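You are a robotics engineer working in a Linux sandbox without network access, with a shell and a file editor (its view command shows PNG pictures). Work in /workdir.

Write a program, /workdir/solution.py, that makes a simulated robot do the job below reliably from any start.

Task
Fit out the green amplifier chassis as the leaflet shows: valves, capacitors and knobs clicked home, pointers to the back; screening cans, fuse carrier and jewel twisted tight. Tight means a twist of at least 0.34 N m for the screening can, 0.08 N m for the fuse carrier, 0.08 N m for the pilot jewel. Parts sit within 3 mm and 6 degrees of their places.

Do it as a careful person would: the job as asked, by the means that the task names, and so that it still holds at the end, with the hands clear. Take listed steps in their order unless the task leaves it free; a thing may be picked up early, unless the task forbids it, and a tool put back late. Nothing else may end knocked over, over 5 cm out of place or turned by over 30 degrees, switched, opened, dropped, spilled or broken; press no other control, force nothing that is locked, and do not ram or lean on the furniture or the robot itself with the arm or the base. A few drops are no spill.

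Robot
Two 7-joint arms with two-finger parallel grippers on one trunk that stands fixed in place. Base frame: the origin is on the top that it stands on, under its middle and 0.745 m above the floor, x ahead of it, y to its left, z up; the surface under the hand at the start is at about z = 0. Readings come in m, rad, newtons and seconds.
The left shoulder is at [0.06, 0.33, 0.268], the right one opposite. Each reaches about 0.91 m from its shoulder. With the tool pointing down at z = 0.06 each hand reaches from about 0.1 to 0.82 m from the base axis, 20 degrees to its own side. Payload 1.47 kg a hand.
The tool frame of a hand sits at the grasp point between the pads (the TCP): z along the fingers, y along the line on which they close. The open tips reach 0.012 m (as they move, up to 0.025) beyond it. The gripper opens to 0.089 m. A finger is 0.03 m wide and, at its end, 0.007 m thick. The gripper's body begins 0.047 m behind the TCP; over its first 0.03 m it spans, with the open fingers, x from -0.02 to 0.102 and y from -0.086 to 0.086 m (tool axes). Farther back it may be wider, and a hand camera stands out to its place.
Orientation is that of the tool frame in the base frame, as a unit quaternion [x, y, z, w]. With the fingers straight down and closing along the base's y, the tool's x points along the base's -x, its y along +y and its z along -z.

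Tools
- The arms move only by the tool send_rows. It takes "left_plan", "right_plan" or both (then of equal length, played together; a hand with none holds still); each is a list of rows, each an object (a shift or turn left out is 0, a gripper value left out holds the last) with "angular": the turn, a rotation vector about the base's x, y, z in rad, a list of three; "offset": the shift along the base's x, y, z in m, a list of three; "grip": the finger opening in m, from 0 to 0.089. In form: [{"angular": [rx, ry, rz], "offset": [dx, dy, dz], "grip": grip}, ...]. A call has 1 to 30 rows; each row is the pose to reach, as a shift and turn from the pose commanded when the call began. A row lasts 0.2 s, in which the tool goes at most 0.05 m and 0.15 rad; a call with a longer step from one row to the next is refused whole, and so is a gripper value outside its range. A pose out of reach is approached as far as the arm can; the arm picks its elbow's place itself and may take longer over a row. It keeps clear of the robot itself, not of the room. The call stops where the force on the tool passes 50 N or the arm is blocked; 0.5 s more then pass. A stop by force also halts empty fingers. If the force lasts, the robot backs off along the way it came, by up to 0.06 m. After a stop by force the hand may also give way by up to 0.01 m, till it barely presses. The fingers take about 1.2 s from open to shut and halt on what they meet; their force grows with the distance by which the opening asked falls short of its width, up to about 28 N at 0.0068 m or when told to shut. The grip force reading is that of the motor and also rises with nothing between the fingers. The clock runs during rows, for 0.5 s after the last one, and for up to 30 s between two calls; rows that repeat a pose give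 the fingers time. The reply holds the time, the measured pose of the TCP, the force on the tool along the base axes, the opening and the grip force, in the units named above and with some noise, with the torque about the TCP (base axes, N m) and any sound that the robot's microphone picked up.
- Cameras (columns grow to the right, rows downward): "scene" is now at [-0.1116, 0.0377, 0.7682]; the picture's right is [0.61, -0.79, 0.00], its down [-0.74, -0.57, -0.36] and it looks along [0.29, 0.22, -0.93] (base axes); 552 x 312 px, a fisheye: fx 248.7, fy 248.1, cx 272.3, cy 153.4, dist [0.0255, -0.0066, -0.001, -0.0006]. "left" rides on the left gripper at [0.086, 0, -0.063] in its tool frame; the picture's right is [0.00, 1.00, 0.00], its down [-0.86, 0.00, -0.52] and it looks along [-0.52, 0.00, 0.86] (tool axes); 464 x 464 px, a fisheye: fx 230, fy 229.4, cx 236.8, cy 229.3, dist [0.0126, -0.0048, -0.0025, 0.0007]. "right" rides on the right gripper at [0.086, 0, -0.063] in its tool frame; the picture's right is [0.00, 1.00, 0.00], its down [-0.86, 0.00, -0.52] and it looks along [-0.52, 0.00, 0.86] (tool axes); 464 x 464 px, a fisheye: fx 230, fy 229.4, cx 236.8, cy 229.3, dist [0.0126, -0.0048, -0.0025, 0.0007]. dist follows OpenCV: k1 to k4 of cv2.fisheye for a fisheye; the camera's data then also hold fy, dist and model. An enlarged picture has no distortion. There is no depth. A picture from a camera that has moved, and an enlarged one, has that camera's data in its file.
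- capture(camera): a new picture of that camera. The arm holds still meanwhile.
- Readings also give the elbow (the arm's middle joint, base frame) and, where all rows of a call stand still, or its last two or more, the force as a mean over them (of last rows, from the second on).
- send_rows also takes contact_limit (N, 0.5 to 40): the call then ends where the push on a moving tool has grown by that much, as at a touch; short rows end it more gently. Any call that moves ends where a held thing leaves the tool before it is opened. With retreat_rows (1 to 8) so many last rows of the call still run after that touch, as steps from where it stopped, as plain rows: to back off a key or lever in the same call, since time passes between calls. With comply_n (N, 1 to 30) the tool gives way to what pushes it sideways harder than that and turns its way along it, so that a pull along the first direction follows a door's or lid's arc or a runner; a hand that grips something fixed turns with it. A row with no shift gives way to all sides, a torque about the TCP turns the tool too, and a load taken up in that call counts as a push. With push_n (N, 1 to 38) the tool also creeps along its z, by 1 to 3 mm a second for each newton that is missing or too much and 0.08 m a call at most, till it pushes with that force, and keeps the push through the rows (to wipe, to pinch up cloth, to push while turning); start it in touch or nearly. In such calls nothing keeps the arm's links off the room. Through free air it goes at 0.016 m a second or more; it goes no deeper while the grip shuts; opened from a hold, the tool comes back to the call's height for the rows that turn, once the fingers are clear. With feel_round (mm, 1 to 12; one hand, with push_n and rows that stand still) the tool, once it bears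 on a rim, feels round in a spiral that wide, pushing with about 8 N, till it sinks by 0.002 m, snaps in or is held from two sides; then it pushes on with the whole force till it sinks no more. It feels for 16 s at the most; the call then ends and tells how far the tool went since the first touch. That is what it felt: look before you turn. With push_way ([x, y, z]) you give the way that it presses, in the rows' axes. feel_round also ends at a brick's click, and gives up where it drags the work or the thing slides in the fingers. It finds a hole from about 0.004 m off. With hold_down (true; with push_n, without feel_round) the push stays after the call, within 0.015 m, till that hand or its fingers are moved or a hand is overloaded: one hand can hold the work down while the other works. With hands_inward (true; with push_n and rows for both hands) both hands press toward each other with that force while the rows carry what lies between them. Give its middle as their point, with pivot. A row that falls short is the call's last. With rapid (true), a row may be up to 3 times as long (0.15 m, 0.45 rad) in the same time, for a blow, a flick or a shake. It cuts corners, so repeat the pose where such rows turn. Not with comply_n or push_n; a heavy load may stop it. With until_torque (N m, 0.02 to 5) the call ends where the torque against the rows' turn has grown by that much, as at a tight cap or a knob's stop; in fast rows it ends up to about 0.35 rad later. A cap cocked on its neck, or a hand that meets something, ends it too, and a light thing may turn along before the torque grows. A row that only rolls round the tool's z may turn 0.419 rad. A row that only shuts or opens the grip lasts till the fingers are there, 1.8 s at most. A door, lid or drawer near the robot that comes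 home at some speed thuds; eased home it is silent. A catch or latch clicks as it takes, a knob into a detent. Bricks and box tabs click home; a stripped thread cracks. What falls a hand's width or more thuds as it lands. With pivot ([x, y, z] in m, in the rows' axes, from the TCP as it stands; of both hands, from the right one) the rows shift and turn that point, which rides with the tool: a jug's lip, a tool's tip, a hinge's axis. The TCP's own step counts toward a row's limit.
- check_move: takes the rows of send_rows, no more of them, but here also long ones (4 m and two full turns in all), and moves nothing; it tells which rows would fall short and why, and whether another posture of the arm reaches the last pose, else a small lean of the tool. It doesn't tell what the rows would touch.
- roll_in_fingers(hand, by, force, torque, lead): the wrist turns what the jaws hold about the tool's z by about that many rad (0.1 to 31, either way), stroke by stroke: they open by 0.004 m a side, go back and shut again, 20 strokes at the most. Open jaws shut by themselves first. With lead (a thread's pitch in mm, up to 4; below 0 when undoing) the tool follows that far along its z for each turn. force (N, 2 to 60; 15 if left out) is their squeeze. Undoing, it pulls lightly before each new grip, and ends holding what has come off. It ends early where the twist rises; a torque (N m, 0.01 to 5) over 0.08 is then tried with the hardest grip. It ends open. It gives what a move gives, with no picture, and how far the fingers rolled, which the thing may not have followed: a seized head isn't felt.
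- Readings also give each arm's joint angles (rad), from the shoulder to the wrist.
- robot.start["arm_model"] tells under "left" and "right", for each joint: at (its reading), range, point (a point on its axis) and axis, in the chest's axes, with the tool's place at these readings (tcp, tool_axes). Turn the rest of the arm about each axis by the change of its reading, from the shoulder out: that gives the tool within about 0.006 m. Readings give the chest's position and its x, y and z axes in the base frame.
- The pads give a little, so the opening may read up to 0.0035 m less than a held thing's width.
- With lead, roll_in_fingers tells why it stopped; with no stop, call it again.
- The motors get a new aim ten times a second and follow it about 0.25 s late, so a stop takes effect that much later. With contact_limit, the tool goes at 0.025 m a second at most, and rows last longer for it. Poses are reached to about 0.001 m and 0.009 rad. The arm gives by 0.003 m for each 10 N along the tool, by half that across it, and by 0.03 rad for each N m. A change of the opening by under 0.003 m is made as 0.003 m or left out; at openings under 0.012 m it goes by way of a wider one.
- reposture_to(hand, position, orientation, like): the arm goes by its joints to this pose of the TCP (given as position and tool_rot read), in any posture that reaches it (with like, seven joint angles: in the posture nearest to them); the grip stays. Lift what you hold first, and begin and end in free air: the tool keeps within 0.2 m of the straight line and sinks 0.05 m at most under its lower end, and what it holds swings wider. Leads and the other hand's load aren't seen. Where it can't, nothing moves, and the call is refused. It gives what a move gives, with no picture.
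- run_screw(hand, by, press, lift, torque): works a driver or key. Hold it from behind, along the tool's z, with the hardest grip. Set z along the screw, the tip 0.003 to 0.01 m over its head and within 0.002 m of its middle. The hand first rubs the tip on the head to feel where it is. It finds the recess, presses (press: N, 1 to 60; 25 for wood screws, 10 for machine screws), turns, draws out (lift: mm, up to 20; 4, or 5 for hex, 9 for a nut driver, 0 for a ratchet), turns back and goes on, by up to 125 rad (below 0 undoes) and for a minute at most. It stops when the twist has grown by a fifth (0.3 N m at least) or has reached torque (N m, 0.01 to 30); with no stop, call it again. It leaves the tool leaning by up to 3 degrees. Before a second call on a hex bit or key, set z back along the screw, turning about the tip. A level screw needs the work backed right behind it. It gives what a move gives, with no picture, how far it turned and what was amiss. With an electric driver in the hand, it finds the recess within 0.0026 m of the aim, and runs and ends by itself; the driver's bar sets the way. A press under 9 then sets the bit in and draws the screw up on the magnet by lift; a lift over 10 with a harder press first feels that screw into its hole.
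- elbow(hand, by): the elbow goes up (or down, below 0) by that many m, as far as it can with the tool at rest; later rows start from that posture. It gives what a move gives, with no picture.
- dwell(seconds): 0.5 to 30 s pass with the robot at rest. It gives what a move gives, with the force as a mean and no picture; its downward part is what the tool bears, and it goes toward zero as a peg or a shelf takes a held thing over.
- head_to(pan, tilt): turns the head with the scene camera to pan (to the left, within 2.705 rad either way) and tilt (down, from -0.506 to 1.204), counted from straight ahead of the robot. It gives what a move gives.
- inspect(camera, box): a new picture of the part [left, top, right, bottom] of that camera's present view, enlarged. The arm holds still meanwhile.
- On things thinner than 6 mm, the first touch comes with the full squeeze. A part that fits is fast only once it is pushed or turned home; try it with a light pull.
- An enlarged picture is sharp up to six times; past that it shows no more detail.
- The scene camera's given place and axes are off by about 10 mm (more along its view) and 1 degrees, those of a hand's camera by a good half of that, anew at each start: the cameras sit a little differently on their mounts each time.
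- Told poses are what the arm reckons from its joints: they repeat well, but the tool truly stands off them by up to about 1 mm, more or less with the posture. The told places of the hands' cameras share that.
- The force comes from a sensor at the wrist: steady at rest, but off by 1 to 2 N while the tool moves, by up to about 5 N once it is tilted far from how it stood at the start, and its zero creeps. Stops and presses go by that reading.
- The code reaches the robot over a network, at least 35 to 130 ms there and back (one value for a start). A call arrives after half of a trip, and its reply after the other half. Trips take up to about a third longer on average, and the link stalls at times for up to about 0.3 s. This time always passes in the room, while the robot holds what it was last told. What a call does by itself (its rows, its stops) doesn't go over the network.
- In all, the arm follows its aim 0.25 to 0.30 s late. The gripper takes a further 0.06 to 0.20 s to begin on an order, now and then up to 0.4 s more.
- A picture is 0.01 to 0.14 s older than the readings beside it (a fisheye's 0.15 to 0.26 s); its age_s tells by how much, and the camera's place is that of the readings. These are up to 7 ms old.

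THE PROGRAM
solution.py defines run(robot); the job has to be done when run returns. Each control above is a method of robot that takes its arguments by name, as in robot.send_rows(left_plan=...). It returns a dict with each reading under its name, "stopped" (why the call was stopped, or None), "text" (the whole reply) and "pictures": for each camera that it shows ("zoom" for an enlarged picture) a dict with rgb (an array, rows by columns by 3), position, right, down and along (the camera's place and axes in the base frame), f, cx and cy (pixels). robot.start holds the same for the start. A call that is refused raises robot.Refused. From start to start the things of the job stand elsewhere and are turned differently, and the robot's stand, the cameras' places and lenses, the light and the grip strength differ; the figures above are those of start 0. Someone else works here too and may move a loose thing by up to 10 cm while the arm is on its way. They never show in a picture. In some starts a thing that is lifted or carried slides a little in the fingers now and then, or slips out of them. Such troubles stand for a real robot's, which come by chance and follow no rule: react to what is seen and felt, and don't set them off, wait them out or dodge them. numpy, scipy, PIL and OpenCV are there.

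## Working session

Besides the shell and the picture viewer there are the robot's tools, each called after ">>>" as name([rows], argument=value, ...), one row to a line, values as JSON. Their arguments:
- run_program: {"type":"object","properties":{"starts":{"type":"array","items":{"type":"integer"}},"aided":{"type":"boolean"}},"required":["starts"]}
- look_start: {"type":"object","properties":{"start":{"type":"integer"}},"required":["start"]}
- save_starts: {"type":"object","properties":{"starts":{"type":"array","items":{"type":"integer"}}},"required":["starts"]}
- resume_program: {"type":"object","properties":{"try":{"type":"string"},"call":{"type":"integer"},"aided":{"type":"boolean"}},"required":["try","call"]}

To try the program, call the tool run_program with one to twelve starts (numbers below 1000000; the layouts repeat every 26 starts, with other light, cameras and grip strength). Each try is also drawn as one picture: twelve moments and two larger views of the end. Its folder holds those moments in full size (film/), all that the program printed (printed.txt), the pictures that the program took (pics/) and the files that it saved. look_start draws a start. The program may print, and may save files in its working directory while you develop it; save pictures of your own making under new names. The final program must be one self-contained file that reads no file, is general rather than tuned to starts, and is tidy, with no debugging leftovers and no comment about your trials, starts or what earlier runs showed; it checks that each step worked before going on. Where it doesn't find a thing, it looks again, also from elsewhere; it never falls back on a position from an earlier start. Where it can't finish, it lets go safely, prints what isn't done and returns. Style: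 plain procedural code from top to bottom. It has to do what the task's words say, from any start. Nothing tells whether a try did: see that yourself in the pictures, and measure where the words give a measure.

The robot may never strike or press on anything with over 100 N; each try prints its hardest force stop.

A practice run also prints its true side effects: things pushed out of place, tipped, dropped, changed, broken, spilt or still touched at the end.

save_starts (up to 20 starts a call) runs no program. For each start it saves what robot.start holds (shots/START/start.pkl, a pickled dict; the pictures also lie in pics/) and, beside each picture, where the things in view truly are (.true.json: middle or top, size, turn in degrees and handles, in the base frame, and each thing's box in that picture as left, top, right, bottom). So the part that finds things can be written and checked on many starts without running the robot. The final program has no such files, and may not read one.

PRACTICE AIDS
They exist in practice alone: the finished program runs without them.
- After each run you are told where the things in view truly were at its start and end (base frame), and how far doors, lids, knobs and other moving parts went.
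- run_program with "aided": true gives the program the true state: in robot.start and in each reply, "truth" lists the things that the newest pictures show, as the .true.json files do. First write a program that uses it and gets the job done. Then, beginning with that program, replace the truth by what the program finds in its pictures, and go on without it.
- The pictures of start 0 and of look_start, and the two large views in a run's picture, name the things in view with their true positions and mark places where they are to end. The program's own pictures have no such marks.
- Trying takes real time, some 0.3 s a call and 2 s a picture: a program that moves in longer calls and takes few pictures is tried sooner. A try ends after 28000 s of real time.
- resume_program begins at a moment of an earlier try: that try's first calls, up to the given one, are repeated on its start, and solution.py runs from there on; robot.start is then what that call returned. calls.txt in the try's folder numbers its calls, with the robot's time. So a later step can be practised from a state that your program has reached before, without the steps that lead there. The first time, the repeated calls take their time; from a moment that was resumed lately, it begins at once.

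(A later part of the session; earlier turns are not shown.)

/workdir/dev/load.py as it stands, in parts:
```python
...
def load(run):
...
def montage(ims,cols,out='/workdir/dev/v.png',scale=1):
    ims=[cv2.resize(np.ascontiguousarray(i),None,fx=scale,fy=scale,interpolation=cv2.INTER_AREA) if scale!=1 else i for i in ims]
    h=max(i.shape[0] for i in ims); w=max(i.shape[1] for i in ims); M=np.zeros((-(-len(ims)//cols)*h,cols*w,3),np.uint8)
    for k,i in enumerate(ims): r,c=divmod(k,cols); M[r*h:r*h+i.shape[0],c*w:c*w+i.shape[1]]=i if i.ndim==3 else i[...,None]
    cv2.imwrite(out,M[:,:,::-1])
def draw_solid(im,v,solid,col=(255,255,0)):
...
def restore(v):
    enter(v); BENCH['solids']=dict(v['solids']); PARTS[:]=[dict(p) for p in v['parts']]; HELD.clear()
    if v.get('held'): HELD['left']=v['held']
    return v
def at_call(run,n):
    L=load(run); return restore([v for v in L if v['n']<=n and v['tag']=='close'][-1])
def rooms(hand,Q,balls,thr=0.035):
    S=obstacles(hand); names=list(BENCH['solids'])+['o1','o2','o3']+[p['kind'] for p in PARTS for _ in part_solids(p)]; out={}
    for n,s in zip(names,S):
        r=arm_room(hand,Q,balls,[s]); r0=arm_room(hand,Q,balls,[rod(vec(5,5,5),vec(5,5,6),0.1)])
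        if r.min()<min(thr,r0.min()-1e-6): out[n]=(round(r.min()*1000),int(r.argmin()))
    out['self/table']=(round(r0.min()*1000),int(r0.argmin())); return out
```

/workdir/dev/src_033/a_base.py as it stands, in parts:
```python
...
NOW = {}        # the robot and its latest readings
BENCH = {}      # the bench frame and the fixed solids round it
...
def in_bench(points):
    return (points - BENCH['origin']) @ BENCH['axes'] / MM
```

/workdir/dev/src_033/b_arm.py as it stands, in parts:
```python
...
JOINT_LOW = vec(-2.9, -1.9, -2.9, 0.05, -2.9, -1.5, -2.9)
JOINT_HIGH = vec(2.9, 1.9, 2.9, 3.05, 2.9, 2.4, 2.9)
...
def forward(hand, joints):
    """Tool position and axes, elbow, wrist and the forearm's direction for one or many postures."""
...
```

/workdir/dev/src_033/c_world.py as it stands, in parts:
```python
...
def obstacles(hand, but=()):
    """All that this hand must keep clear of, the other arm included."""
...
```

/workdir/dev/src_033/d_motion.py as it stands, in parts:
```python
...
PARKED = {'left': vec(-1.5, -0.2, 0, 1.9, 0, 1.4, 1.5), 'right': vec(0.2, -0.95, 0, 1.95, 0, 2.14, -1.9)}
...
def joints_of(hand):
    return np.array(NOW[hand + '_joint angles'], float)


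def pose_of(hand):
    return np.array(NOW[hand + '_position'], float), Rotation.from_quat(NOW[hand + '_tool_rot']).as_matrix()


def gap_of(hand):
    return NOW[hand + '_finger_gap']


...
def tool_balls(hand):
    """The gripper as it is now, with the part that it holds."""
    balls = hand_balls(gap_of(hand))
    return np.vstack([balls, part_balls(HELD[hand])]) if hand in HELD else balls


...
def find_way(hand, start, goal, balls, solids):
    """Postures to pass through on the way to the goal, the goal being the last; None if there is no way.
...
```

```bash
cd /workdir; sleep 20; cat dev/a.txt; cat > dev/t73.py <<'EOF'
import pickle,numpy as np,collections
np.set_printoptions(precision=2,suppress=True,linewidth=170)
C=pickle.load(open('/workdir/dev/ih0.pkl','rb'))+pickle.load(open('/workdir/dev/ih1.pkl','rb'))
def lik(F,w=0.008): return max(F,key=lambda f:f['sharp']-w*np.linalg.norm(f['shift']))
def old(c):
    F=c['F']; was=F[0]; fit=lik([f for f in F if f['tag']==0.15])
    if fit['sharp']<0.85: fit=lik([fit]+[f for f in F if f['tag']=='swung'])
    return fit if fit['sharp']-was['sharp']>(0.09 if fit['sharp']>0.9 else 0.15) else was
def make(tag,rotw,m1,m2,margin):
    def rule(c):
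        F=c['F']; was=F[0]
        val=lambda f:f['sharp']-0.008*np.linalg.norm(f['shift'])-rotw*min(abs(f['rot']),10)-(margin if f['tag']!=tag else 0)
        fit=max([f for f in F[1:] if f['tag'] in(tag,0.15,'swung')],key=val)
        return fit if fit['sharp']-was['sharp']>(m1 if fit['sharp']>0.9 else m2) else was
    return rule
def report(name,rule,show=False):
    R=[(c,rule(c)) for c in C]; b=np.array([abs(f['bottom']) for c,f in R]); z=np.array([abs(f['e'][2]) for c,f in R]); t=np.array([abs(f['dt']) for c,f in R])
    print('%-34s'%name,'bottom>1.5,2,3,5:',[(b>x).sum() for x in (1.5,2,3,5)],'z>2,4',[(z>x).sum() for x in (2,4)],'tilt>3,6',[(t>x).sum() for x in (3,6)],'rms %.2f'%np.sqrt(np.mean(b.clip(0,4)**2)))
    if show:
        for c,f in sorted(R,key=lambda r:r[0]['kind']):
            if abs(f['bottom'])>2.5 or abs(f['dt'])>4: print('  ',c['run'],c['n'],c['kind'],'lean %.0f tilt %d'%(c['lean'],c['tilt']),f['tag'],'bot %.1f dt %.1f z %.1f sh %.2f'%(f['bottom'],f['dt'],f['e'][2],f['sharp']),'| was %.1f sh %.2f'%(c['F'][0]['bottom'],c['F'][0]['sharp']),'| best',[(g['tag'],round(g['bottom'],1),round(g['sharp'],2)) for g in [min(c['F'],key=lambda g:abs(g['bottom'])+0.3*abs(g['dt'])+0.3*abs(g['e'][2]))]])
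np.set_printoptions(legacy='1.25')
if __name__=='__main__':
    report('was',lambda c:c['F'][0]); report('old',old)
    for tag in (0.004,0.02):
        for rotw,margin in ((0,0.03),(0.005,0.02),(0.01,0.02),(0.005,0.05),(0,1)):
            for m1,m2 in ((0.09,0.15),(0.04,0.1),(-1,-1)):
                report(str((tag,rotw,margin,m1,m2)),make(tag,rotw,m1,m2,margin))
EOF
python3 dev/t73.py
```

```text
465
was                                bottom>1.5,2,3,5: [141, 77, 34, 12] z>2,4 [56, 10] tilt>3,6 [29, 9] rms 1.18
old                                bottom>1.5,2,3,5: [140, 78, 36, 13] z>2,4 [25, 3] tilt>3,6 [43, 14] rms 1.19
(0.004, 0, 0.03, 0.09, 0.15)       bottom>1.5,2,3,5: [122, 65, 25, 13] z>2,4 [22, 2] tilt>3,6 [30, 13] rms 1.10
(0.004, 0, 0.03, 0.04, 0.1)        bottom>1.5,2,3,5: [140, 78, 35, 25] z>2,4 [24, 0] tilt>3,6 [44, 26] rms 1.20
(0.004, 0, 0.03, -1, -1)           bottom>1.5,2,3,5: [184, 109, 51, 35] z>2,4 [56, 0] tilt>3,6 [55, 36] rms 1.36
(0.004, 0.005, 0.02, 0.09, 0.15)   bottom>1.5,2,3,5: [119, 62, 20, 8] z>2,4 [20, 2] tilt>3,6 [25, 8] rms 1.07
(0.004, 0.005, 0.02, 0.04, 0.1)    bottom>1.5,2,3,5: [126, 63, 19, 9] z>2,4 [20, 0] tilt>3,6 [26, 9] rms 1.09
(0.004, 0.005, 0.02, -1, -1)       bottom>1.5,2,3,5: [172, 94, 31, 11] z>2,4 [52, 1] tilt>3,6 [29, 11] rms 1.25
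(0.004, 0.01, 0.02, 0.09, 0.15)    bottom>1.5,2,3,5: [120, 62, 21, 8] z>2,4 [20, 2] tilt>3,6 [28, 9] rms 1.08
(0.004, 0.01, 0.02, 0.04, 0.1)     bottom>1.5,2,3,5: [127, 63, 20, 8] z>2,4 [20, 0] tilt>3,6 [28, 9] rms 1.10
(0.004, 0.01, 0.02, -1, -1)        bottom>1.5,2,3,5: [170, 90, 28, 8] z>2,4 [54, 2] tilt>3,6 [27, 9] rms 1.23
(0.004, 0.005, 0.05, 0.09, 0.15)   bottom>1.5,2,3,5: [120, 62, 21, 8] z>2,4 [20, 2] tilt>3,6 [28, 9] rms 1.08
(0.004, 0.005, 0.05, 0.04, 0.1)    bottom>1.5,2,3,5: [127, 63, 20, 8] z>2,4 [20, 0] tilt>3,6 [28, 9] rms 1.10
(0.004, 0.005, 0.05, -1, -1)       bottom>1.5,2,3,5: [172, 91, 29, 9] z>2,4 [54, 1] tilt>3,6 [28, 10] rms 1.24
(0.004, 0, 1, 0.09, 0.15)          bottom>1.5,2,3,5: [121, 63, 22, 9] z>2,4 [21, 3] tilt>3,6 [29, 9] rms 1.08
(0.004, 0, 1, 0.04, 0.1)           bottom>1.5,2,3,5: [128, 64, 21, 9] z>2,4 [21, 1] tilt>3,6 [29, 9] rms 1.10
(0.004, 0, 1, -1, -1)              bottom>1.5,2,3,5: [172, 91, 29, 8] z>2,4 [53, 2] tilt>3,6 [28, 9] rms 1.24
(0.02, 0, 0.03, 0.09, 0.15)        bottom>1.5,2,3,5: [125, 62, 25, 13] z>2,4 [23, 2] tilt>3,6 [29, 13] rms 1.10
(0.02, 0, 0.03, 0.04, 0.1)         bottom>1.5,2,3,5: [142, 75, 36, 25] z>2,4 [22, 0] tilt>3,6 [43, 26] rms 1.20
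(0.02, 0, 0.03, -1, -1)            bottom>1.5,2,3,5: [178, 99, 46, 33] z>2,4 [49, 0] tilt>3,6 [54, 35] rms 1.33
(0.02, 0.005, 0.02, 0.09, 0.15)    bottom>1.5,2,3,5: [123, 60, 20, 8] z>2,4 [22, 2] tilt>3,6 [23, 8] rms 1.07
(0.02, 0.005, 0.02, 0.04, 0.1)     bottom>1.5,2,3,5: [130, 63, 21, 9] z>2,4 [20, 0] tilt>3,6 [25, 9] rms 1.09
(0.02, 0.005, 0.02, -1, -1)        bottom>1.5,2,3,5: [165, 89, 28, 11] z>2,4 [43, 1] tilt>3,6 [28, 11] rms 1.22
(0.02, 0.01, 0.02, 0.09, 0.15)     bottom>1.5,2,3,5: [124, 60, 21, 8] z>2,4 [24, 2] tilt>3,6 [25, 9] rms 1.07
(0.02, 0.01, 0.02, 0.04, 0.1)      bottom>1.5,2,3,5: [131, 63, 22, 8] z>2,4 [24, 0] tilt>3,6 [26, 9] rms 1.09
(0.02, 0.01, 0.02, -1, -1)         bottom>1.5,2,3,5: [166, 86, 26, 8] z>2,4 [48, 2] tilt>3,6 [26, 9] rms 1.21
(0.02, 0.005, 0.05, 0.09, 0.15)    bottom>1.5,2,3,5: [124, 61, 20, 7] z>2,4 [20, 2] tilt>3,6 [24, 8] rms 1.07
(0.02, 0.005, 0.05, 0.04, 0.1)     bottom>1.5,2,3,5: [130, 63, 20, 7] z>2,4 [18, 0] tilt>3,6 [25, 8] rms 1.09
(0.02, 0.005, 0.05, -1, -1)        bottom>1.5,2,3,5: [167, 89, 26, 8] z>2,4 [42, 1] tilt>3,6 [26, 9] rms 1.21
(0.02, 0, 1, 0.09, 0.15)           bottom>1.5,2,3,5: [123, 60, 21, 8] z>2,4 [20, 2] tilt>3,6 [25, 9] rms 1.07
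(0.02, 0, 1, 0.04, 0.1)            bottom>1.5,2,3,5: [128, 61, 20, 8] z>2,4 [17, 0] tilt>3,6 [26, 9] rms 1.08
(0.02, 0, 1, -1, -1)               bottom>1.5,2,3,5: [167, 85, 24, 8] z>2,4 [43, 2] tilt>3,6 [26, 9] rms 1.21
```

```bash
cd /workdir; python3 - <<'EOF' | cut -c1-190
exec(open('/workdir/dev/t73.py').read().split("if __name__")[0])
report('x',make(0.02,0.005,0.06,0.12,0.05),True)
EOF
```

```text
x                                  bottom>1.5,2,3,5: [122, 61, 19, 7] z>2,4 [17, 0] tilt>3,6 [24, 8] rms 1.07
   032_start57 666 can lean 45 tilt 3 was bot 4.2 dt -3.1 z 0.5 sh 0.85 | was 4.2 sh 0.85 | best [('swung', 0.3, 0.87)]
   033_start37 664 can lean 45 tilt 3 was bot 3.6 dt -2.9 z -0.1 sh 0.89 | was 3.6 sh 0.89 | best [('swung', 1.6, 0.88)]
   /023_start6 352 can lean 45 tilt 5 0.02 bot -2.7 dt 4.8 z -0.1 sh 0.94 | was -4.8 sh 0.72 | best [(0.15, -2.0, 0.94)]
   /024_start7 817 can lean 60 tilt 31 swung bot -15.5 dt 13.7 z -0.6 sh 0.84 | was -26.3 sh 0.38 | best [('swung', -1.1, 0.85)]
   030_start33 585 can lean 60 tilt 30 0.02 bot -31.6 dt 28.1 z -1.8 sh 0.79 | was -25.3 sh 0.25 | best [('swung', 0.1, 0.8)]
   032_start29 571 can lean 45 tilt 3 0.02 bot 3.1 dt -2.9 z -0.5 sh 0.83 | was 4.3 sh 0.55 | best [(0.004, -0.1, 0.8)]
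   033_start59 697 can lean 60 tilt 12 0.02 bot -13.8 dt 11.8 z 1.7 sh 0.94 | was -11.6 sh 0.54 | best [(0.02, -5.9, 0.39)]
   032_start53 960 capacitor lean 45 tilt 5 0.02 bot -0.5 dt 4.6 z -0.9 sh 0.96 | was -5.7 sh 0.80 | best [(0.02, 0.0, 0.95)]
   026_start36 856 footed valve lean 60 tilt 1 0.02 bot -3.2 dt 0.4 z -0.8 sh 0.91 | was -13.8 sh 0.44 | best [('swung', -0.3, 0.91)]
   026_start39 693 footed valve lean 52 tilt 1 was bot -2.7 dt 1.1 z -1.0 sh 0.92 | was -2.7 sh 0.92 | best [(0.004, -0.3, 0.94)]
   026_start44 1180 footed valve lean 60 tilt 1 was bot -3.2 dt 1.1 z 0.6 sh 0.90 | was -3.2 sh 0.90 | best [(0.004, -1.1, 0.94)]
   032_start53 1372 footed valve lean 37 tilt 8 0.02 bot -9.9 dt 10.2 z -0.1 sh 0.85 | was -8.6 sh 0.63 | best [('swung', -2.5, 0.68)]
   033_start37 724 footed valve lean 53 tilt 2 was bot -4.6 dt 2.0 z 1.7 sh 0.78 | was -4.6 sh 0.78 | best [(0.15, -0.2, 0.87)]
   033_start52 858 footed valve lean 53 tilt 2 was bot 2.7 dt -2.0 z -0.7 sh 0.98 | was 2.7 sh 0.98 | best [(0.15, -0.2, 0.94)]
   026_start40 840 footed valve lean 60 tilt 1 was bot -3.1 dt 1.0 z 0.1 sh 0.91 | was -3.1 sh 0.91 | best [(0.004, -1.1, 0.93)]
   026_start43 767 footed valve lean 30 tilt 2 0.02 bot -2.7 dt 2.3 z 0.2 sh 0.90 | was -2.7 sh 0.75 | best [(0.004, -2.0, 0.89)]
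   030_start46 738 footed valve lean 52 tilt 1 was bot -2.7 dt 1.1 z 0.1 sh 0.86 | was -2.7 sh 0.86 | best [('swung', 0.3, 0.87)]
   030_start48 600 footed valve lean 45 tilt 1 was bot -2.6 dt 1.2 z 1.3 sh 0.78 | was -2.6 sh 0.78 | best [(0.15, -0.2, 0.87)]
   032_start53 1172 footed valve lean 45 tilt 1 0.02 bot -3.6 dt 1.2 z 1.7 sh 0.99 | was -3.8 sh 0.87 | best [(0.15, 1.4, 0.99)]
   032_start55 736 footed valve lean 0 tilt 0 was bot 2.5 dt -0.1 z -0.3 sh 0.95 | was 2.5 sh 0.95 | best [(0.15, 0.1, 0.97)]
   033_start37 772 footed valve lean 45 tilt 1 was bot -2.8 dt 1.0 z -0.2 sh 0.84 | was -2.8 sh 0.84 | best [(0.004, -0.3, 0.8)]
   033_start53 762 footed valve lean 45 tilt 6 was bot -8.0 dt 6.3 z 0.9 sh 0.78 | was -8.0 sh 0.78 | best [('swung', -2.0, 0.56)]
   033_start60 985 footed valve lean 53 tilt 3 was bot -3.7 dt 2.9 z 1.5 sh 0.86 | was -3.7 sh 0.86 | best [('swung', -0.0, 0.74)]
   026_start44 471 fuse lean 30 tilt 26 0.02 bot 12.5 dt -25.9 z -0.9 sh 0.98 | was 8.0 sh 0.51 | best [(0.15, 6.5, 0.96)]
   032_start35 403 fuse lean 53 tilt 1 0.02 bot 2.5 dt -0.2 z 0.1 sh 0.96 | was 0.4 sh 0.87 | best [(0.004, 0.1, 0.93)]
   032_start75 523 fuse lean 45 tilt 4 0.02 bot 2.1 dt -4.7 z -0.4 sh 0.95 | was 1.7 sh 0.70 | best [(0.004, 2.1, 0.95)]
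   026_start36 526 fuse lean 60 tilt 1 was bot -2.9 dt 0.1 z -0.4 sh 0.92 | was -2.9 sh 0.92 | best [(0.004, 1.1, 0.96)]
   026_start44 383 fuse lean 60 tilt 10 was bot -4.0 dt 10.2 z -0.4 sh 0.85 | was -4.0 sh 0.85 | best [(0.15, -0.1, 0.98)]
   032_start29 366 fuse lean 53 tilt 4 0.02 bot 1.6 dt -4.5 z 1.2 sh 0.99 | was 2.3 sh 0.68 | best [(0.004, 1.1, 0.97)]
   030_start30 381 jewel lean 60 tilt 7 0.02 bot -2.3 dt 7.3 z 2.0 sh 0.91 | was -2.9 sh 0.79 | best [(0.004, 0.3, 0.9)]
   030_start48 304 knob lean 7 tilt 4 0.02 bot 0.2 dt 4.0 z -1.0 sh 0.93 | was -1.2 sh 0.76 | best [(0.02, 0.2, 0.93)]
   033_start64 218 knob lean 0 tilt 1 0.02 bot 3.4 dt -0.1 z -3.0 sh 0.94 | was -0.3 sh 0.87 | best [('was', -0.3, 0.87)]
   032_start53 347 knob lean 8 tilt 4 0.02 bot 3.0 dt -4.3 z -0.5 sh 0.92 | was 1.9 sh 0.80 | best [(0.02, -0.5, 0.83)]
   /024_start2 822 small valve lean 60 tilt 4 was bot 5.3 dt -4.0 z 1.0 sh 0.94 | was 5.3 sh 0.94 | best [(0.004, 2.8, 0.93)]
   030_start29 541 small valve lean 0 tilt 0 0.02 bot -2.9 dt -0.1 z -0.8 sh 0.90 | was 1.1 sh 0.80 | best [(0.02, -0.3, 0.88)]
```

```bash
cd /workdir; cat dev/src/d_motion.py; sed -n 583,594p runs/033_start59/calls.txt | cut -c1-250
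```

```text
# ---------------------------------------------------------------- motion

PARKED = {'left': vec(-1.5, -0.2, 0, 1.9, 0, 1.4, 1.5), 'right': vec(0.2, -0.95, 0, 1.95, 0, 2.14, -1.9)}


def call(name, **arguments):
    reply = getattr(NOW['robot'], name)(**arguments)
    NOW.update(reply)
    if 'passed its limit' in (reply.get('stopped') or ''):
        BENCH['doubted'] = True
    return reply


def joints_of(hand):
    return np.array(NOW[hand + '_joint angles'], float)


def pose_of(hand):
    return np.array(NOW[hand + '_position'], float), Rotation.from_quat(NOW[hand + '_tool_rot']).as_matrix()


def gap_of(hand):
    return NOW[hand + '_finger_gap']


def send(hand, rows, **options):
    return call('send_rows', **{hand + '_plan': rows}, **options)


def set_grip(hand, gap):
    return send(hand, [{'grip': float(gap)}])


def slide(hand, position, axes=None, step=0.035, **options):
    """Move the tool along a straight line. True if it got there."""
    while True:
        here, now = pose_of(hand)
        shift, spin = position - here, np.zeros(3) if axes is None else turn_between(now, axes)
        count = max(1, int(np.ceil(max(np.linalg.norm(shift) / step, np.linalg.norm(spin) / 0.13))))
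        rows = [{'offset': (shift * k / count).tolist(), 'angular': (spin * k / count).tolist()}
                for k in range(1, min(count, 30) + 1)]
        stopped = send(hand, rows, **options)['stopped']
        if stopped or count <= 30 or np.linalg.norm(pose_of(hand)[0] - here) < 0.01:
            return apart(pose_of(hand), (position, now if axes is None else axes)) < 0.003


def apart(one, other):
    """How far two tool poses are from each other, a radian counting as 5 cm."""
    return np.linalg.norm(one[0] - other[0]) + 0.05 * np.linalg.norm(turn_between(one[1], other[1]))


def tool_balls(hand):
    """The gripper as it is now, with the part that it holds."""
    balls = hand_balls(gap_of(hand))
    return np.vstack([balls, part_balls(HELD[hand])]) if hand in HELD else balls


def swing_is_clear(hand, start, end, balls, solids, margins):
    """Whether the straight way in joint space is clear, and stays near the tool's straight line."""
    share = np.linspace(0, 1, int(np.abs(end - start).max() / 0.035) + 3)[:, None]
    joints = start + share * (end - start)
    way = forward(hand, joints)[0]
    if np.linalg.norm(way - way[0] - share * (way[-1] - way[0]), axis=1).max() > 0.15:
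        return False
    if way[:, 2].min() < min(way[0, 2], way[-1, 2]) - 0.035:
        return False
    gone = [np.linalg.norm(way - way[k], axis=1) + 0.1 * np.abs(joints - joints[k]).max(1) for k in (0, -1)]
    needed = np.minimum(0.02, np.minimum(margins[0] + 0.1 * gone[0], margins[1] + 0.1 * gone[1]) - 0.003)
    return bool((arm_room(hand, joints, balls, solids) > needed).all())


def handy_postures(hand, start, goal):
    """Postures that are likely to help on the way: the last ones used, ones lifted off both ends, and
    upright ones in between."""
    found = TRAIL[-6:]
    for joints in (start, goal):
        position, axes = forward(hand, joints)[:2]
        inward = unit(SHOULDER[hand] - position) * (1, 1, 0)
        for shift in (0.07 * UP, 0.16 * UP, 0.1 * UP + 0.08 * inward, 0.1 * UP - 0.1 * inward, -0.1 * axes[:, 2]):
            found.append(follow(hand, joints, position + shift, axes))
    for share in (0, 0.25, 0.5, 0.75, 1):
        q = start + share * (goal - start)
        found += [vec(q[0] + q[2], lean, 0, bend, 0, np.pi - lean - bend, q[6])
                  for lean, bend in ((-0.1, 2.0), (-0.4, 2.1), (0.2, 1.6))]
        found += list(q + (0, -0.2, 0, -0.2, 0, 0, 0) + 0.4 * RANDOM.standard_normal((6, 7)))
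    return [q for q in found if q is not None and within_limits(q)]


def explore(hand, start, goal, balls, solids):
    """Postures that link two ends by short, clear swings, found by growing a random tree from each."""
    trees = [[(q, arm_room(hand, q[None], balls, solids)[0], [q])] for q in (start, goal)]

    def grow(tree, target):
        near, margin, way = min(tree, key=lambda node: (((node[0] - target) * JOINT_WEIGHT) ** 2).sum())
        while np.abs(target - near).max() > 1e-6:
            q = near + (target - near) * min(1, 0.3 / np.abs(target - near).max())
            room = arm_room(hand, q[None], balls, solids)[0]
            x, y, z = in_bench(forward(hand, q)[0])
            if (room < min(0.012, margin) or y < -350 or abs(x) > 600 or z > 600
                    or not swing_is_clear(hand, near, q, balls, solids, (margin, room))):
                return near, way, False
            near, margin, way = q, room, way + [q]
            tree.append((near, margin, way))
        return near, way, True

    for k in range(600):
        one, other = trees[k % 2], trees[1 - k % 2]
        target = one[RANDOM.integers(len(one))][0] + 0.5 * RANDOM.standard_normal(7)
        tip, way, _ = grow(one, target.clip(JOINT_LOW + 0.02, JOINT_HIGH - 0.02))
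        _, rest, met = grow(other, tip)
        if met:
            return way[1:] + rest[1:-1]
    return []


def shortest_way(hand, nodes, balls, solids, least):
    """The shortest chain of clear swings from the first posture to the second, by way of those of the
    others that have the least room; or None."""
    nodes = np.array(nodes)
    room = arm_room(hand, nodes, balls, solids)
    keep = np.r_[True, True, room[2:] > least]
    nodes, room = nodes[keep], room[keep]
    change = np.abs(nodes[:, None] - nodes) * JOINT_WEIGHT
    cost, checked = change.max(-1) + 0.15 * change.sum(-1) + 0.6, set()
    for _ in range(250 if least > 0 else 2000):
        total, before = dijkstra(cost, indices=1, return_predecessors=True)
        if not np.isfinite(total[0]):
            break
        way = [0]
        while way[-1] != 1:
            way.append(before[way[-1]])
        for a, b in zip(way, way[1:]):
            if (a, b) not in checked and not swing_is_clear(hand, nodes[a], nodes[b], balls, solids, room[[a, b]]):
                cost[a, b] = cost[b, a] = 0
                break
            checked.add((a, b))
        else:
            return list(nodes[way[1:]])
    return None


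def find_way(hand, start, goal, balls, solids):
    """Postures to pass through on the way to the goal, the goal being the last; None if there is no way.
    A solid that is very near at either end counts as smaller, so that the others keep their margin."""
    centres, radii = all_balls(hand, np.array([start, goal]), balls)
    rooms = [(distance(centres.reshape(-1, 3), solid) - np.tile(radii, 2)).min() for solid in solids]
    solids = [(middle, axes, half - max(0, 0.009 - room)) for (middle, axes, half), room in zip(solids, rooms)]
    return (shortest_way(hand, [start, goal] + handy_postures(hand, start, goal), balls, solids, 0.012)
            or shortest_way(hand, [start, goal] + explore(hand, start, goal, balls, solids), balls, solids, -1))


def swing(hand, joints, pose=None, halvings=4):
    """Move by the joints. A swing that the robot refuses is made in halves, and a short one by rows."""
    position, axes = pose or forward(hand, joints)[:2]
    TRAIL.append(joints)
    try:
        return not call('reposture_to', hand=hand, position=position.tolist(), like=joints.tolist(),
                        orientation=Rotation.from_matrix(axes).as_quat().tolist())['stopped']
    except NOW['robot'].Refused:
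        start = joints_of(hand)
    if halvings and np.abs(joints - start).max() > 0.2:
        return swing(hand, (start + joints) / 2, None, halvings - 1) and swing(hand, joints, pose, halvings - 1)
    return apart(pose_of(hand), (position, axes)) < 0.1 and slide(hand, position, axes, step=0.02, contact_limit=10)


def withdraw(hand):
    """If the tool stands close to something, slide it straight out to where it has more room."""
    (position, axes), balls, solids = pose_of(hand), tool_balls(hand), obstacles(hand)
    least, options = room_for(position, axes, balls, solids), []
    for direction in (UP, unit(UP - axes[:, 2]), -axes[:, 2]) if least < 0.01 else ():
        for length in (0.015, 0.03, 0.045, 0.065):
            way = position + np.linspace(0, length, 8)[:, None] * direction
            joints = follow(hand, joints_of(hand), way[-1], axes)
            if joints is not None and room_for(way, axes, balls, solids).min() > least - 0.0015:
                options.append((min(0.013, arm_room(hand, joints[None], balls, solids)[0]) - 0.02 * length, way[-1]))
    room, goal = max(options, key=lambda option: option[0], default=(-1, None))
    if room > least:
        slide(hand, goal, axes, step=0.015)


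def travel(hand, goal, pose=None):
    """Take the arm through free air to a posture, and to the exact tool pose if one is given."""
    gap = gap_of(hand)
    for effort in range(3):
        withdraw(hand)
        way = find_way(hand, joints_of(hand), goal, tool_balls(hand), obstacles(hand))
        if way is not None and all(swing(hand, q) for q in way[:-1]) and swing(hand, goal, pose):
            return True
        dbg('  travel failed', effort, 'no way' if way is None else len(way), joints_of(hand).round(2), goal.round(2))
        if gap_of(hand) < gap - 0.005:
            break
    return False


def take_turn(hand):
    """Park the other arm, so that this one has the bench to itself."""
    other = HANDS[hand == 'left']
    if np.linalg.norm(pose_of(other)[0] - forward(other, PARKED[other])[0]) > 0.02:
        travel(other, PARKED[other])


def best_posture(hand, position, axes, balls, solids, margin, near=None):
    """The easiest clear posture for a tool pose, with its cost; (None, inf) if there is none."""
    options = postures(hand, position, axes)
    if len(options):
        cost = awkwardness(hand, options)
        if near is not None:
            cost = cost + 0.3 * (np.abs(options - near) * JOINT_WEIGHT).max(1)
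        order = np.argsort(cost)
        order = np.r_[order[:4], order[4:40:3]]
        room = arm_room(hand, options[order], balls, solids)
        cost = np.where(room > margin, cost[order] - 15 * room + 60 * (0.028 - room).clip(0), np.inf)
        if cost.min() < 5:
            return options[order[cost.argmin()]], cost.min()
    return None, np.inf


583 1028.2 s send_rows
584 1029.3 s send_rows
585 1030.7 s send_rows
586 1032.1 s send_rows
587 1035.5 s reposture_to
588 1037.4 s reposture_to
589 1039.2 s reposture_to
590 1040.8 s reposture_to
591 1042.1 s reposture_to
592 1043.2 s dwell
593 1043.3 s inspect
594 1044.8 s send_rows
```

```bash
cd /workdir; cat > /tmp/v.py <<'EOF'
exec(open('/workdir/dev/load.py').read())
L=load('033_start59'); ims=[]
for v in L:
    if v['tag']=='close' and v['n'] in (581,676,679,682,687,751,754,757):
        restore(v); im=v['rgb'].copy()
        for n in ('pole foot','pole neck','bracket'): draw_solid(im,v,BENCH['solids'][n])
        ims.append(cv2.resize(im,(400,400)))
        print(v['n'],v['eye'].round(3))
montage(ims,4)
EOF
python3 /tmp/v.py
```

```text
581 [ 0.112 -0.178  0.109]
676 [ 0.064 -0.052  0.267]
679 [0.188 0.072 0.19 ]
682 [ 0.101 -0.146  0.176]
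687 [ 0.111 -0.186  0.109]
751 [ 0.064 -0.054  0.217]
754 [ 0.161 -0.018  0.176]
757 [ 0.105 -0.149  0.176]
```

View /workdir/dev/v.png

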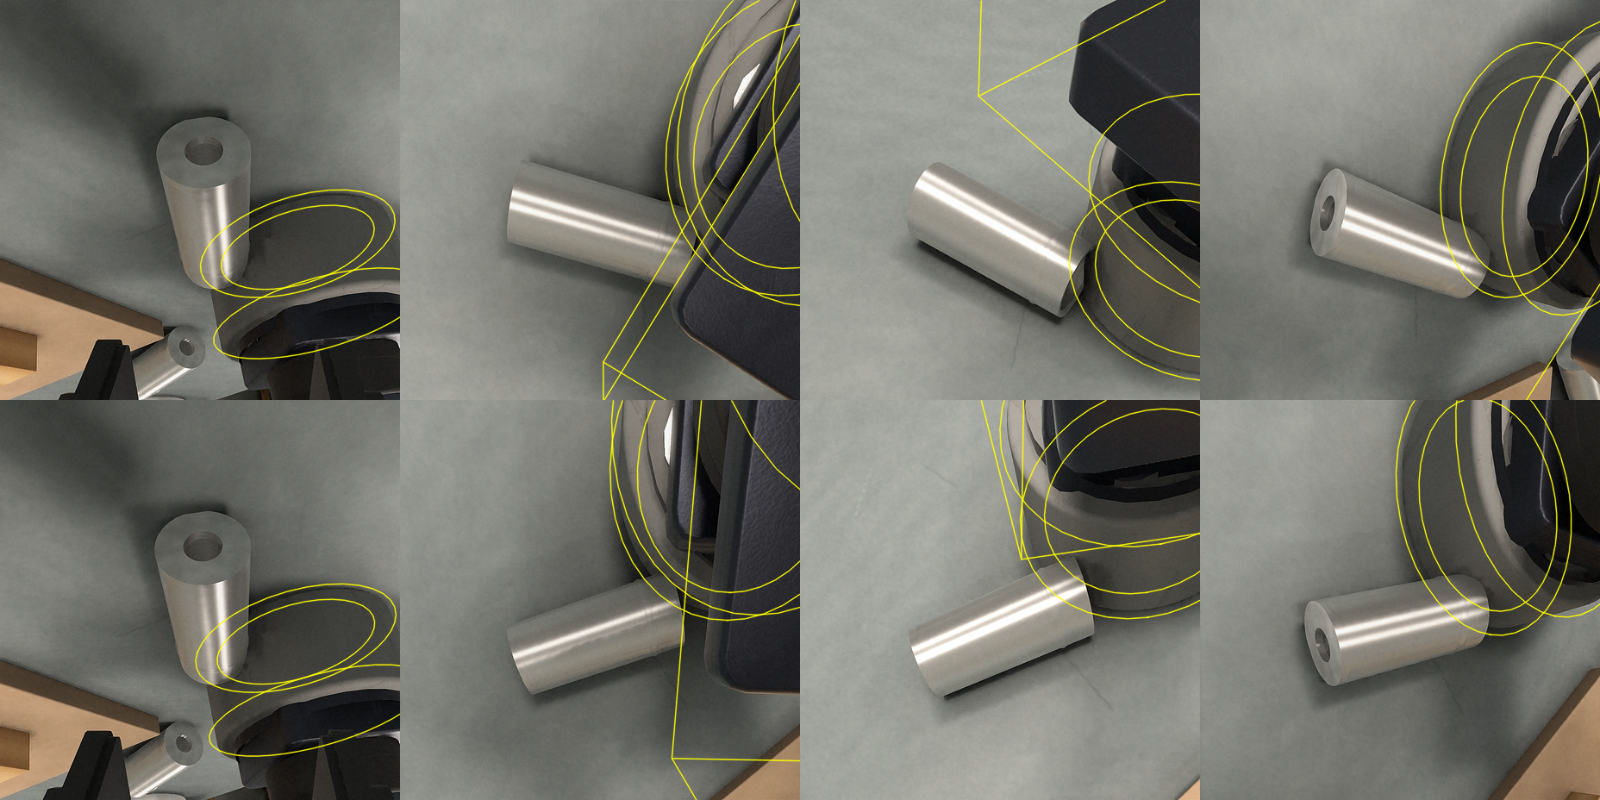

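```bash
cd /workdir; cat > /tmp/v.py <<'EOF'
exec(open('/workdir/dev/load.py').read())
v=at_call('033_start59',770); hand='left'
q=joints_of(hand); print(q,pose_of(hand)[0],in_bench(pose_of(hand)[0]),gap_of(hand),JOINT_LOW,JOINT_HIGH)
NOW['left_finger_gap']=0.045
print(rooms(hand,q[None],tool_balls(hand)))
for goal in ([1.48,0.38,-0.1,1.92,0.28,1.36,-0.06],[0.42,0.43,1.79,2.78,2.2,-0.79,1.1],[1.36,0.26,0.15,2.07,0.06,1.19,0.23],PARKED['left']):
    goal=np.array(goal); print(forward(hand,goal)[0],rooms(hand,goal[None],tool_balls(hand)))
    for k in range(2):
        t=time.time(); w=find_way(hand,q,goal,tool_balls(hand),obstacles(hand)); print(None if w is None else len(w),'%.1f'%(time.time()-t))
for u in load('033_start59'):
    if 745<u['n']<780: print(u['n'],u['tag'],u['left'][1],u['left'][0][0],u['left'][2])
EOF
python3 /tmp/v.py; sed -n 757,776p runs/033_start59/calls.txt | cut -c1-100; cat dev/src/e_camera.py | sed -n 55,109p
```

```text
[ 2.822  0.548 -0.897  1.826 -0.222  1.351 -2.105] [-0.041 -0.124  0.167] [615.603 -87.365 166.685] 0.0384 [-2.9  -1.9  -2.9   0.05 -2.9  -1.5  -2.9 ] [2.9  1.9  2.9  3.05 2.9  2.4  2.9 ]
{'self/table': (40, 0)}
[ 0.08  -0.088  0.103] {'bracket': (24, 0), 'pole': (33, 0), ('right', 'shoulder'): (13, 0), 'can': (34, 0), 'self/table': (40, 0)}
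None 1.4
None 1.3
[0.039 0.122 0.062] {'bracket': (29, 0), 'pole': (24, 0), ('left', 'shoulder'): (25, 0), 'can': (17, 0), 'self/table': (34, 0)}
None 0.9
None 0.9
[ 0.068 -0.078  0.103] {'pole neck': (32, 0), 'bracket': (15, 0), 'pole': (11, 0), ('right', 'shoulder'): (8, 0), 'self/table': (40, 0)}
None 1.6
None 1.6
[0.09  0.758 0.355] {'self/table': (40, 0)}
None 0.8
4 0.9
751 close [ 0.553 -0.161  0.745  2.402  0.284  0.911 -2.011] [ 0.141 -0.056  0.15 ] 0.0384
754 close [ 0.291  0.225  0.642  2.351  0.627  0.948 -2.717] [ 0.195 -0.042  0.083] 0.0384
757 close [ 1.072  0.574  0.22   1.635  0.059  1.524 -1.758] [ 0.167 -0.11   0.104] 0.0384
770 close [ 2.822  0.548 -0.897  1.826 -0.222  1.351 -2.105] [-0.041 -0.124  0.167] 0.0384
778 close [ 1.321  0.279 -0.031  2.073  0.417  1.229 -0.269] [ 0.092 -0.082  0.105] 0.0356
757 1302.0 s inspect
758 1306.8 s reposture_to
759 1310.3 s reposture_to
760 1312.0 s reposture_to
761 1313.2 s reposture_to
762 1314.5 s reposture_to
763 1315.7 s send_rows
764 1317.1 s reposture_to
765 1318.5 s reposture_to
766 1319.6 s reposture_to
767 1322.3 s send_rows
768 1324.7 s send_rows
769 1325.8 s dwell
770 1325.9 s inspect
771 1330.9 s send_rows
772 1361.9 s send_rows
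773 1367.6 s reposture_to
774 1369.6 s reposture_to
775 1371.8 s reposture_to
776 1373.9 s reposture_to
def zoom(hand, point, half):
    """An enlarged picture of what lies within about half of the point, or None if that is out of view."""
    view = view_from(hand, *pose_of(hand))
    u, v = project(view, point)
    size = np.clip(view['f'] * half / np.linalg.norm(point - view['eye']), 20, 150)
    height, width = view['rgb'].shape[:2]
    if not (10 < u < width - 10 and 10 < v < height - 10):
        return None
    u, v = np.clip(u, size, width - size), np.clip(v, size, height - size)
    return photograph(hand, [int(u - size), int(v - size), int(u + size), int(v + size)])


def go_and_settle(hand, joints, pose=None):
    if not travel(hand, joints, pose):
        return False
    call('dwell', seconds=0.5)
    return True


def in_sight(eyes, point, solids):
    """Whether no solid stands between each eye and the point."""
    share = np.linspace(0, 1, 40)[:, None]
    first = point + 0.025 * unit(eyes - point)
    return clearance(first[:, None] + share * (eyes - first)[:, None], 0.004 + 0.008 * (1 - share[:, 0]), solids) > 0


def viewpoints(hand, point, reach, side, but, used):
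    """Postures, best first, that put the camera about this far from the point, near to this side of it
    and away from the eyes that were used before."""
    sides = [UP] + [vec(np.sin(off) * np.cos(a), np.sin(off) * np.sin(a), np.cos(off))
                    for off in np.radians([16, 32, 46, 58]) for a in np.arange(16) * np.pi / 8]
    eyes = np.array([point + reach * more * s for s in sides for more in (1, 1.3, 1.7)
                     if all(s @ unit(eye - point) < 0.93 for eye in used)])
    eyes = eyes[in_sight(eyes, point, obstacles(hand, but))]
    mount, now, options = MOUNTS[hand], pose_of(hand)[1], []
    for eye in eyes:
        cost = 3 * np.arccos(min(1, unit(eye - point) @ side)) + 1.5 * np.log(np.linalg.norm(eye - point) / reach)
        for axes in frame(point - eye) @ about_z(np.arange(12) * np.pi / 6) @ about_y(0.12):
            position = eye - axes @ mount['eye']
            if np.linalg.norm(position - 0.25 * axes[:, 2] - SHOULDER[hand]) < 0.7:
                options.append((cost + 0.3 * np.linalg.norm(turn_between(now, axes)), position, axes))
    options.sort(key=lambda option: option[0])
    balls, solids, found = tool_balls(hand), obstacles(hand), []
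    for cost, position, axes in options:
        if len(found) >= 12 or (len(found) >= 5 and cost > min(f[0] for f in found)):
            break
        if clearance(position + balls[:, :3] @ axes.T, balls[:, 3], solids) > 0.025:
            joints, ease = best_posture(hand, position, axes, balls, solids, 0.015, joints_of(hand))
            if joints is not None:
                found.append((cost + ease, joints))
    return [joints for _, joints in sorted(found, key=lambda f: f[0])]


def look_at(hand, point, reach, side=UP, but=(), used=()):
    return any(go_and_settle(hand, joints) for joints in viewpoints(hand, point, reach, side, but, used)[:5])
```

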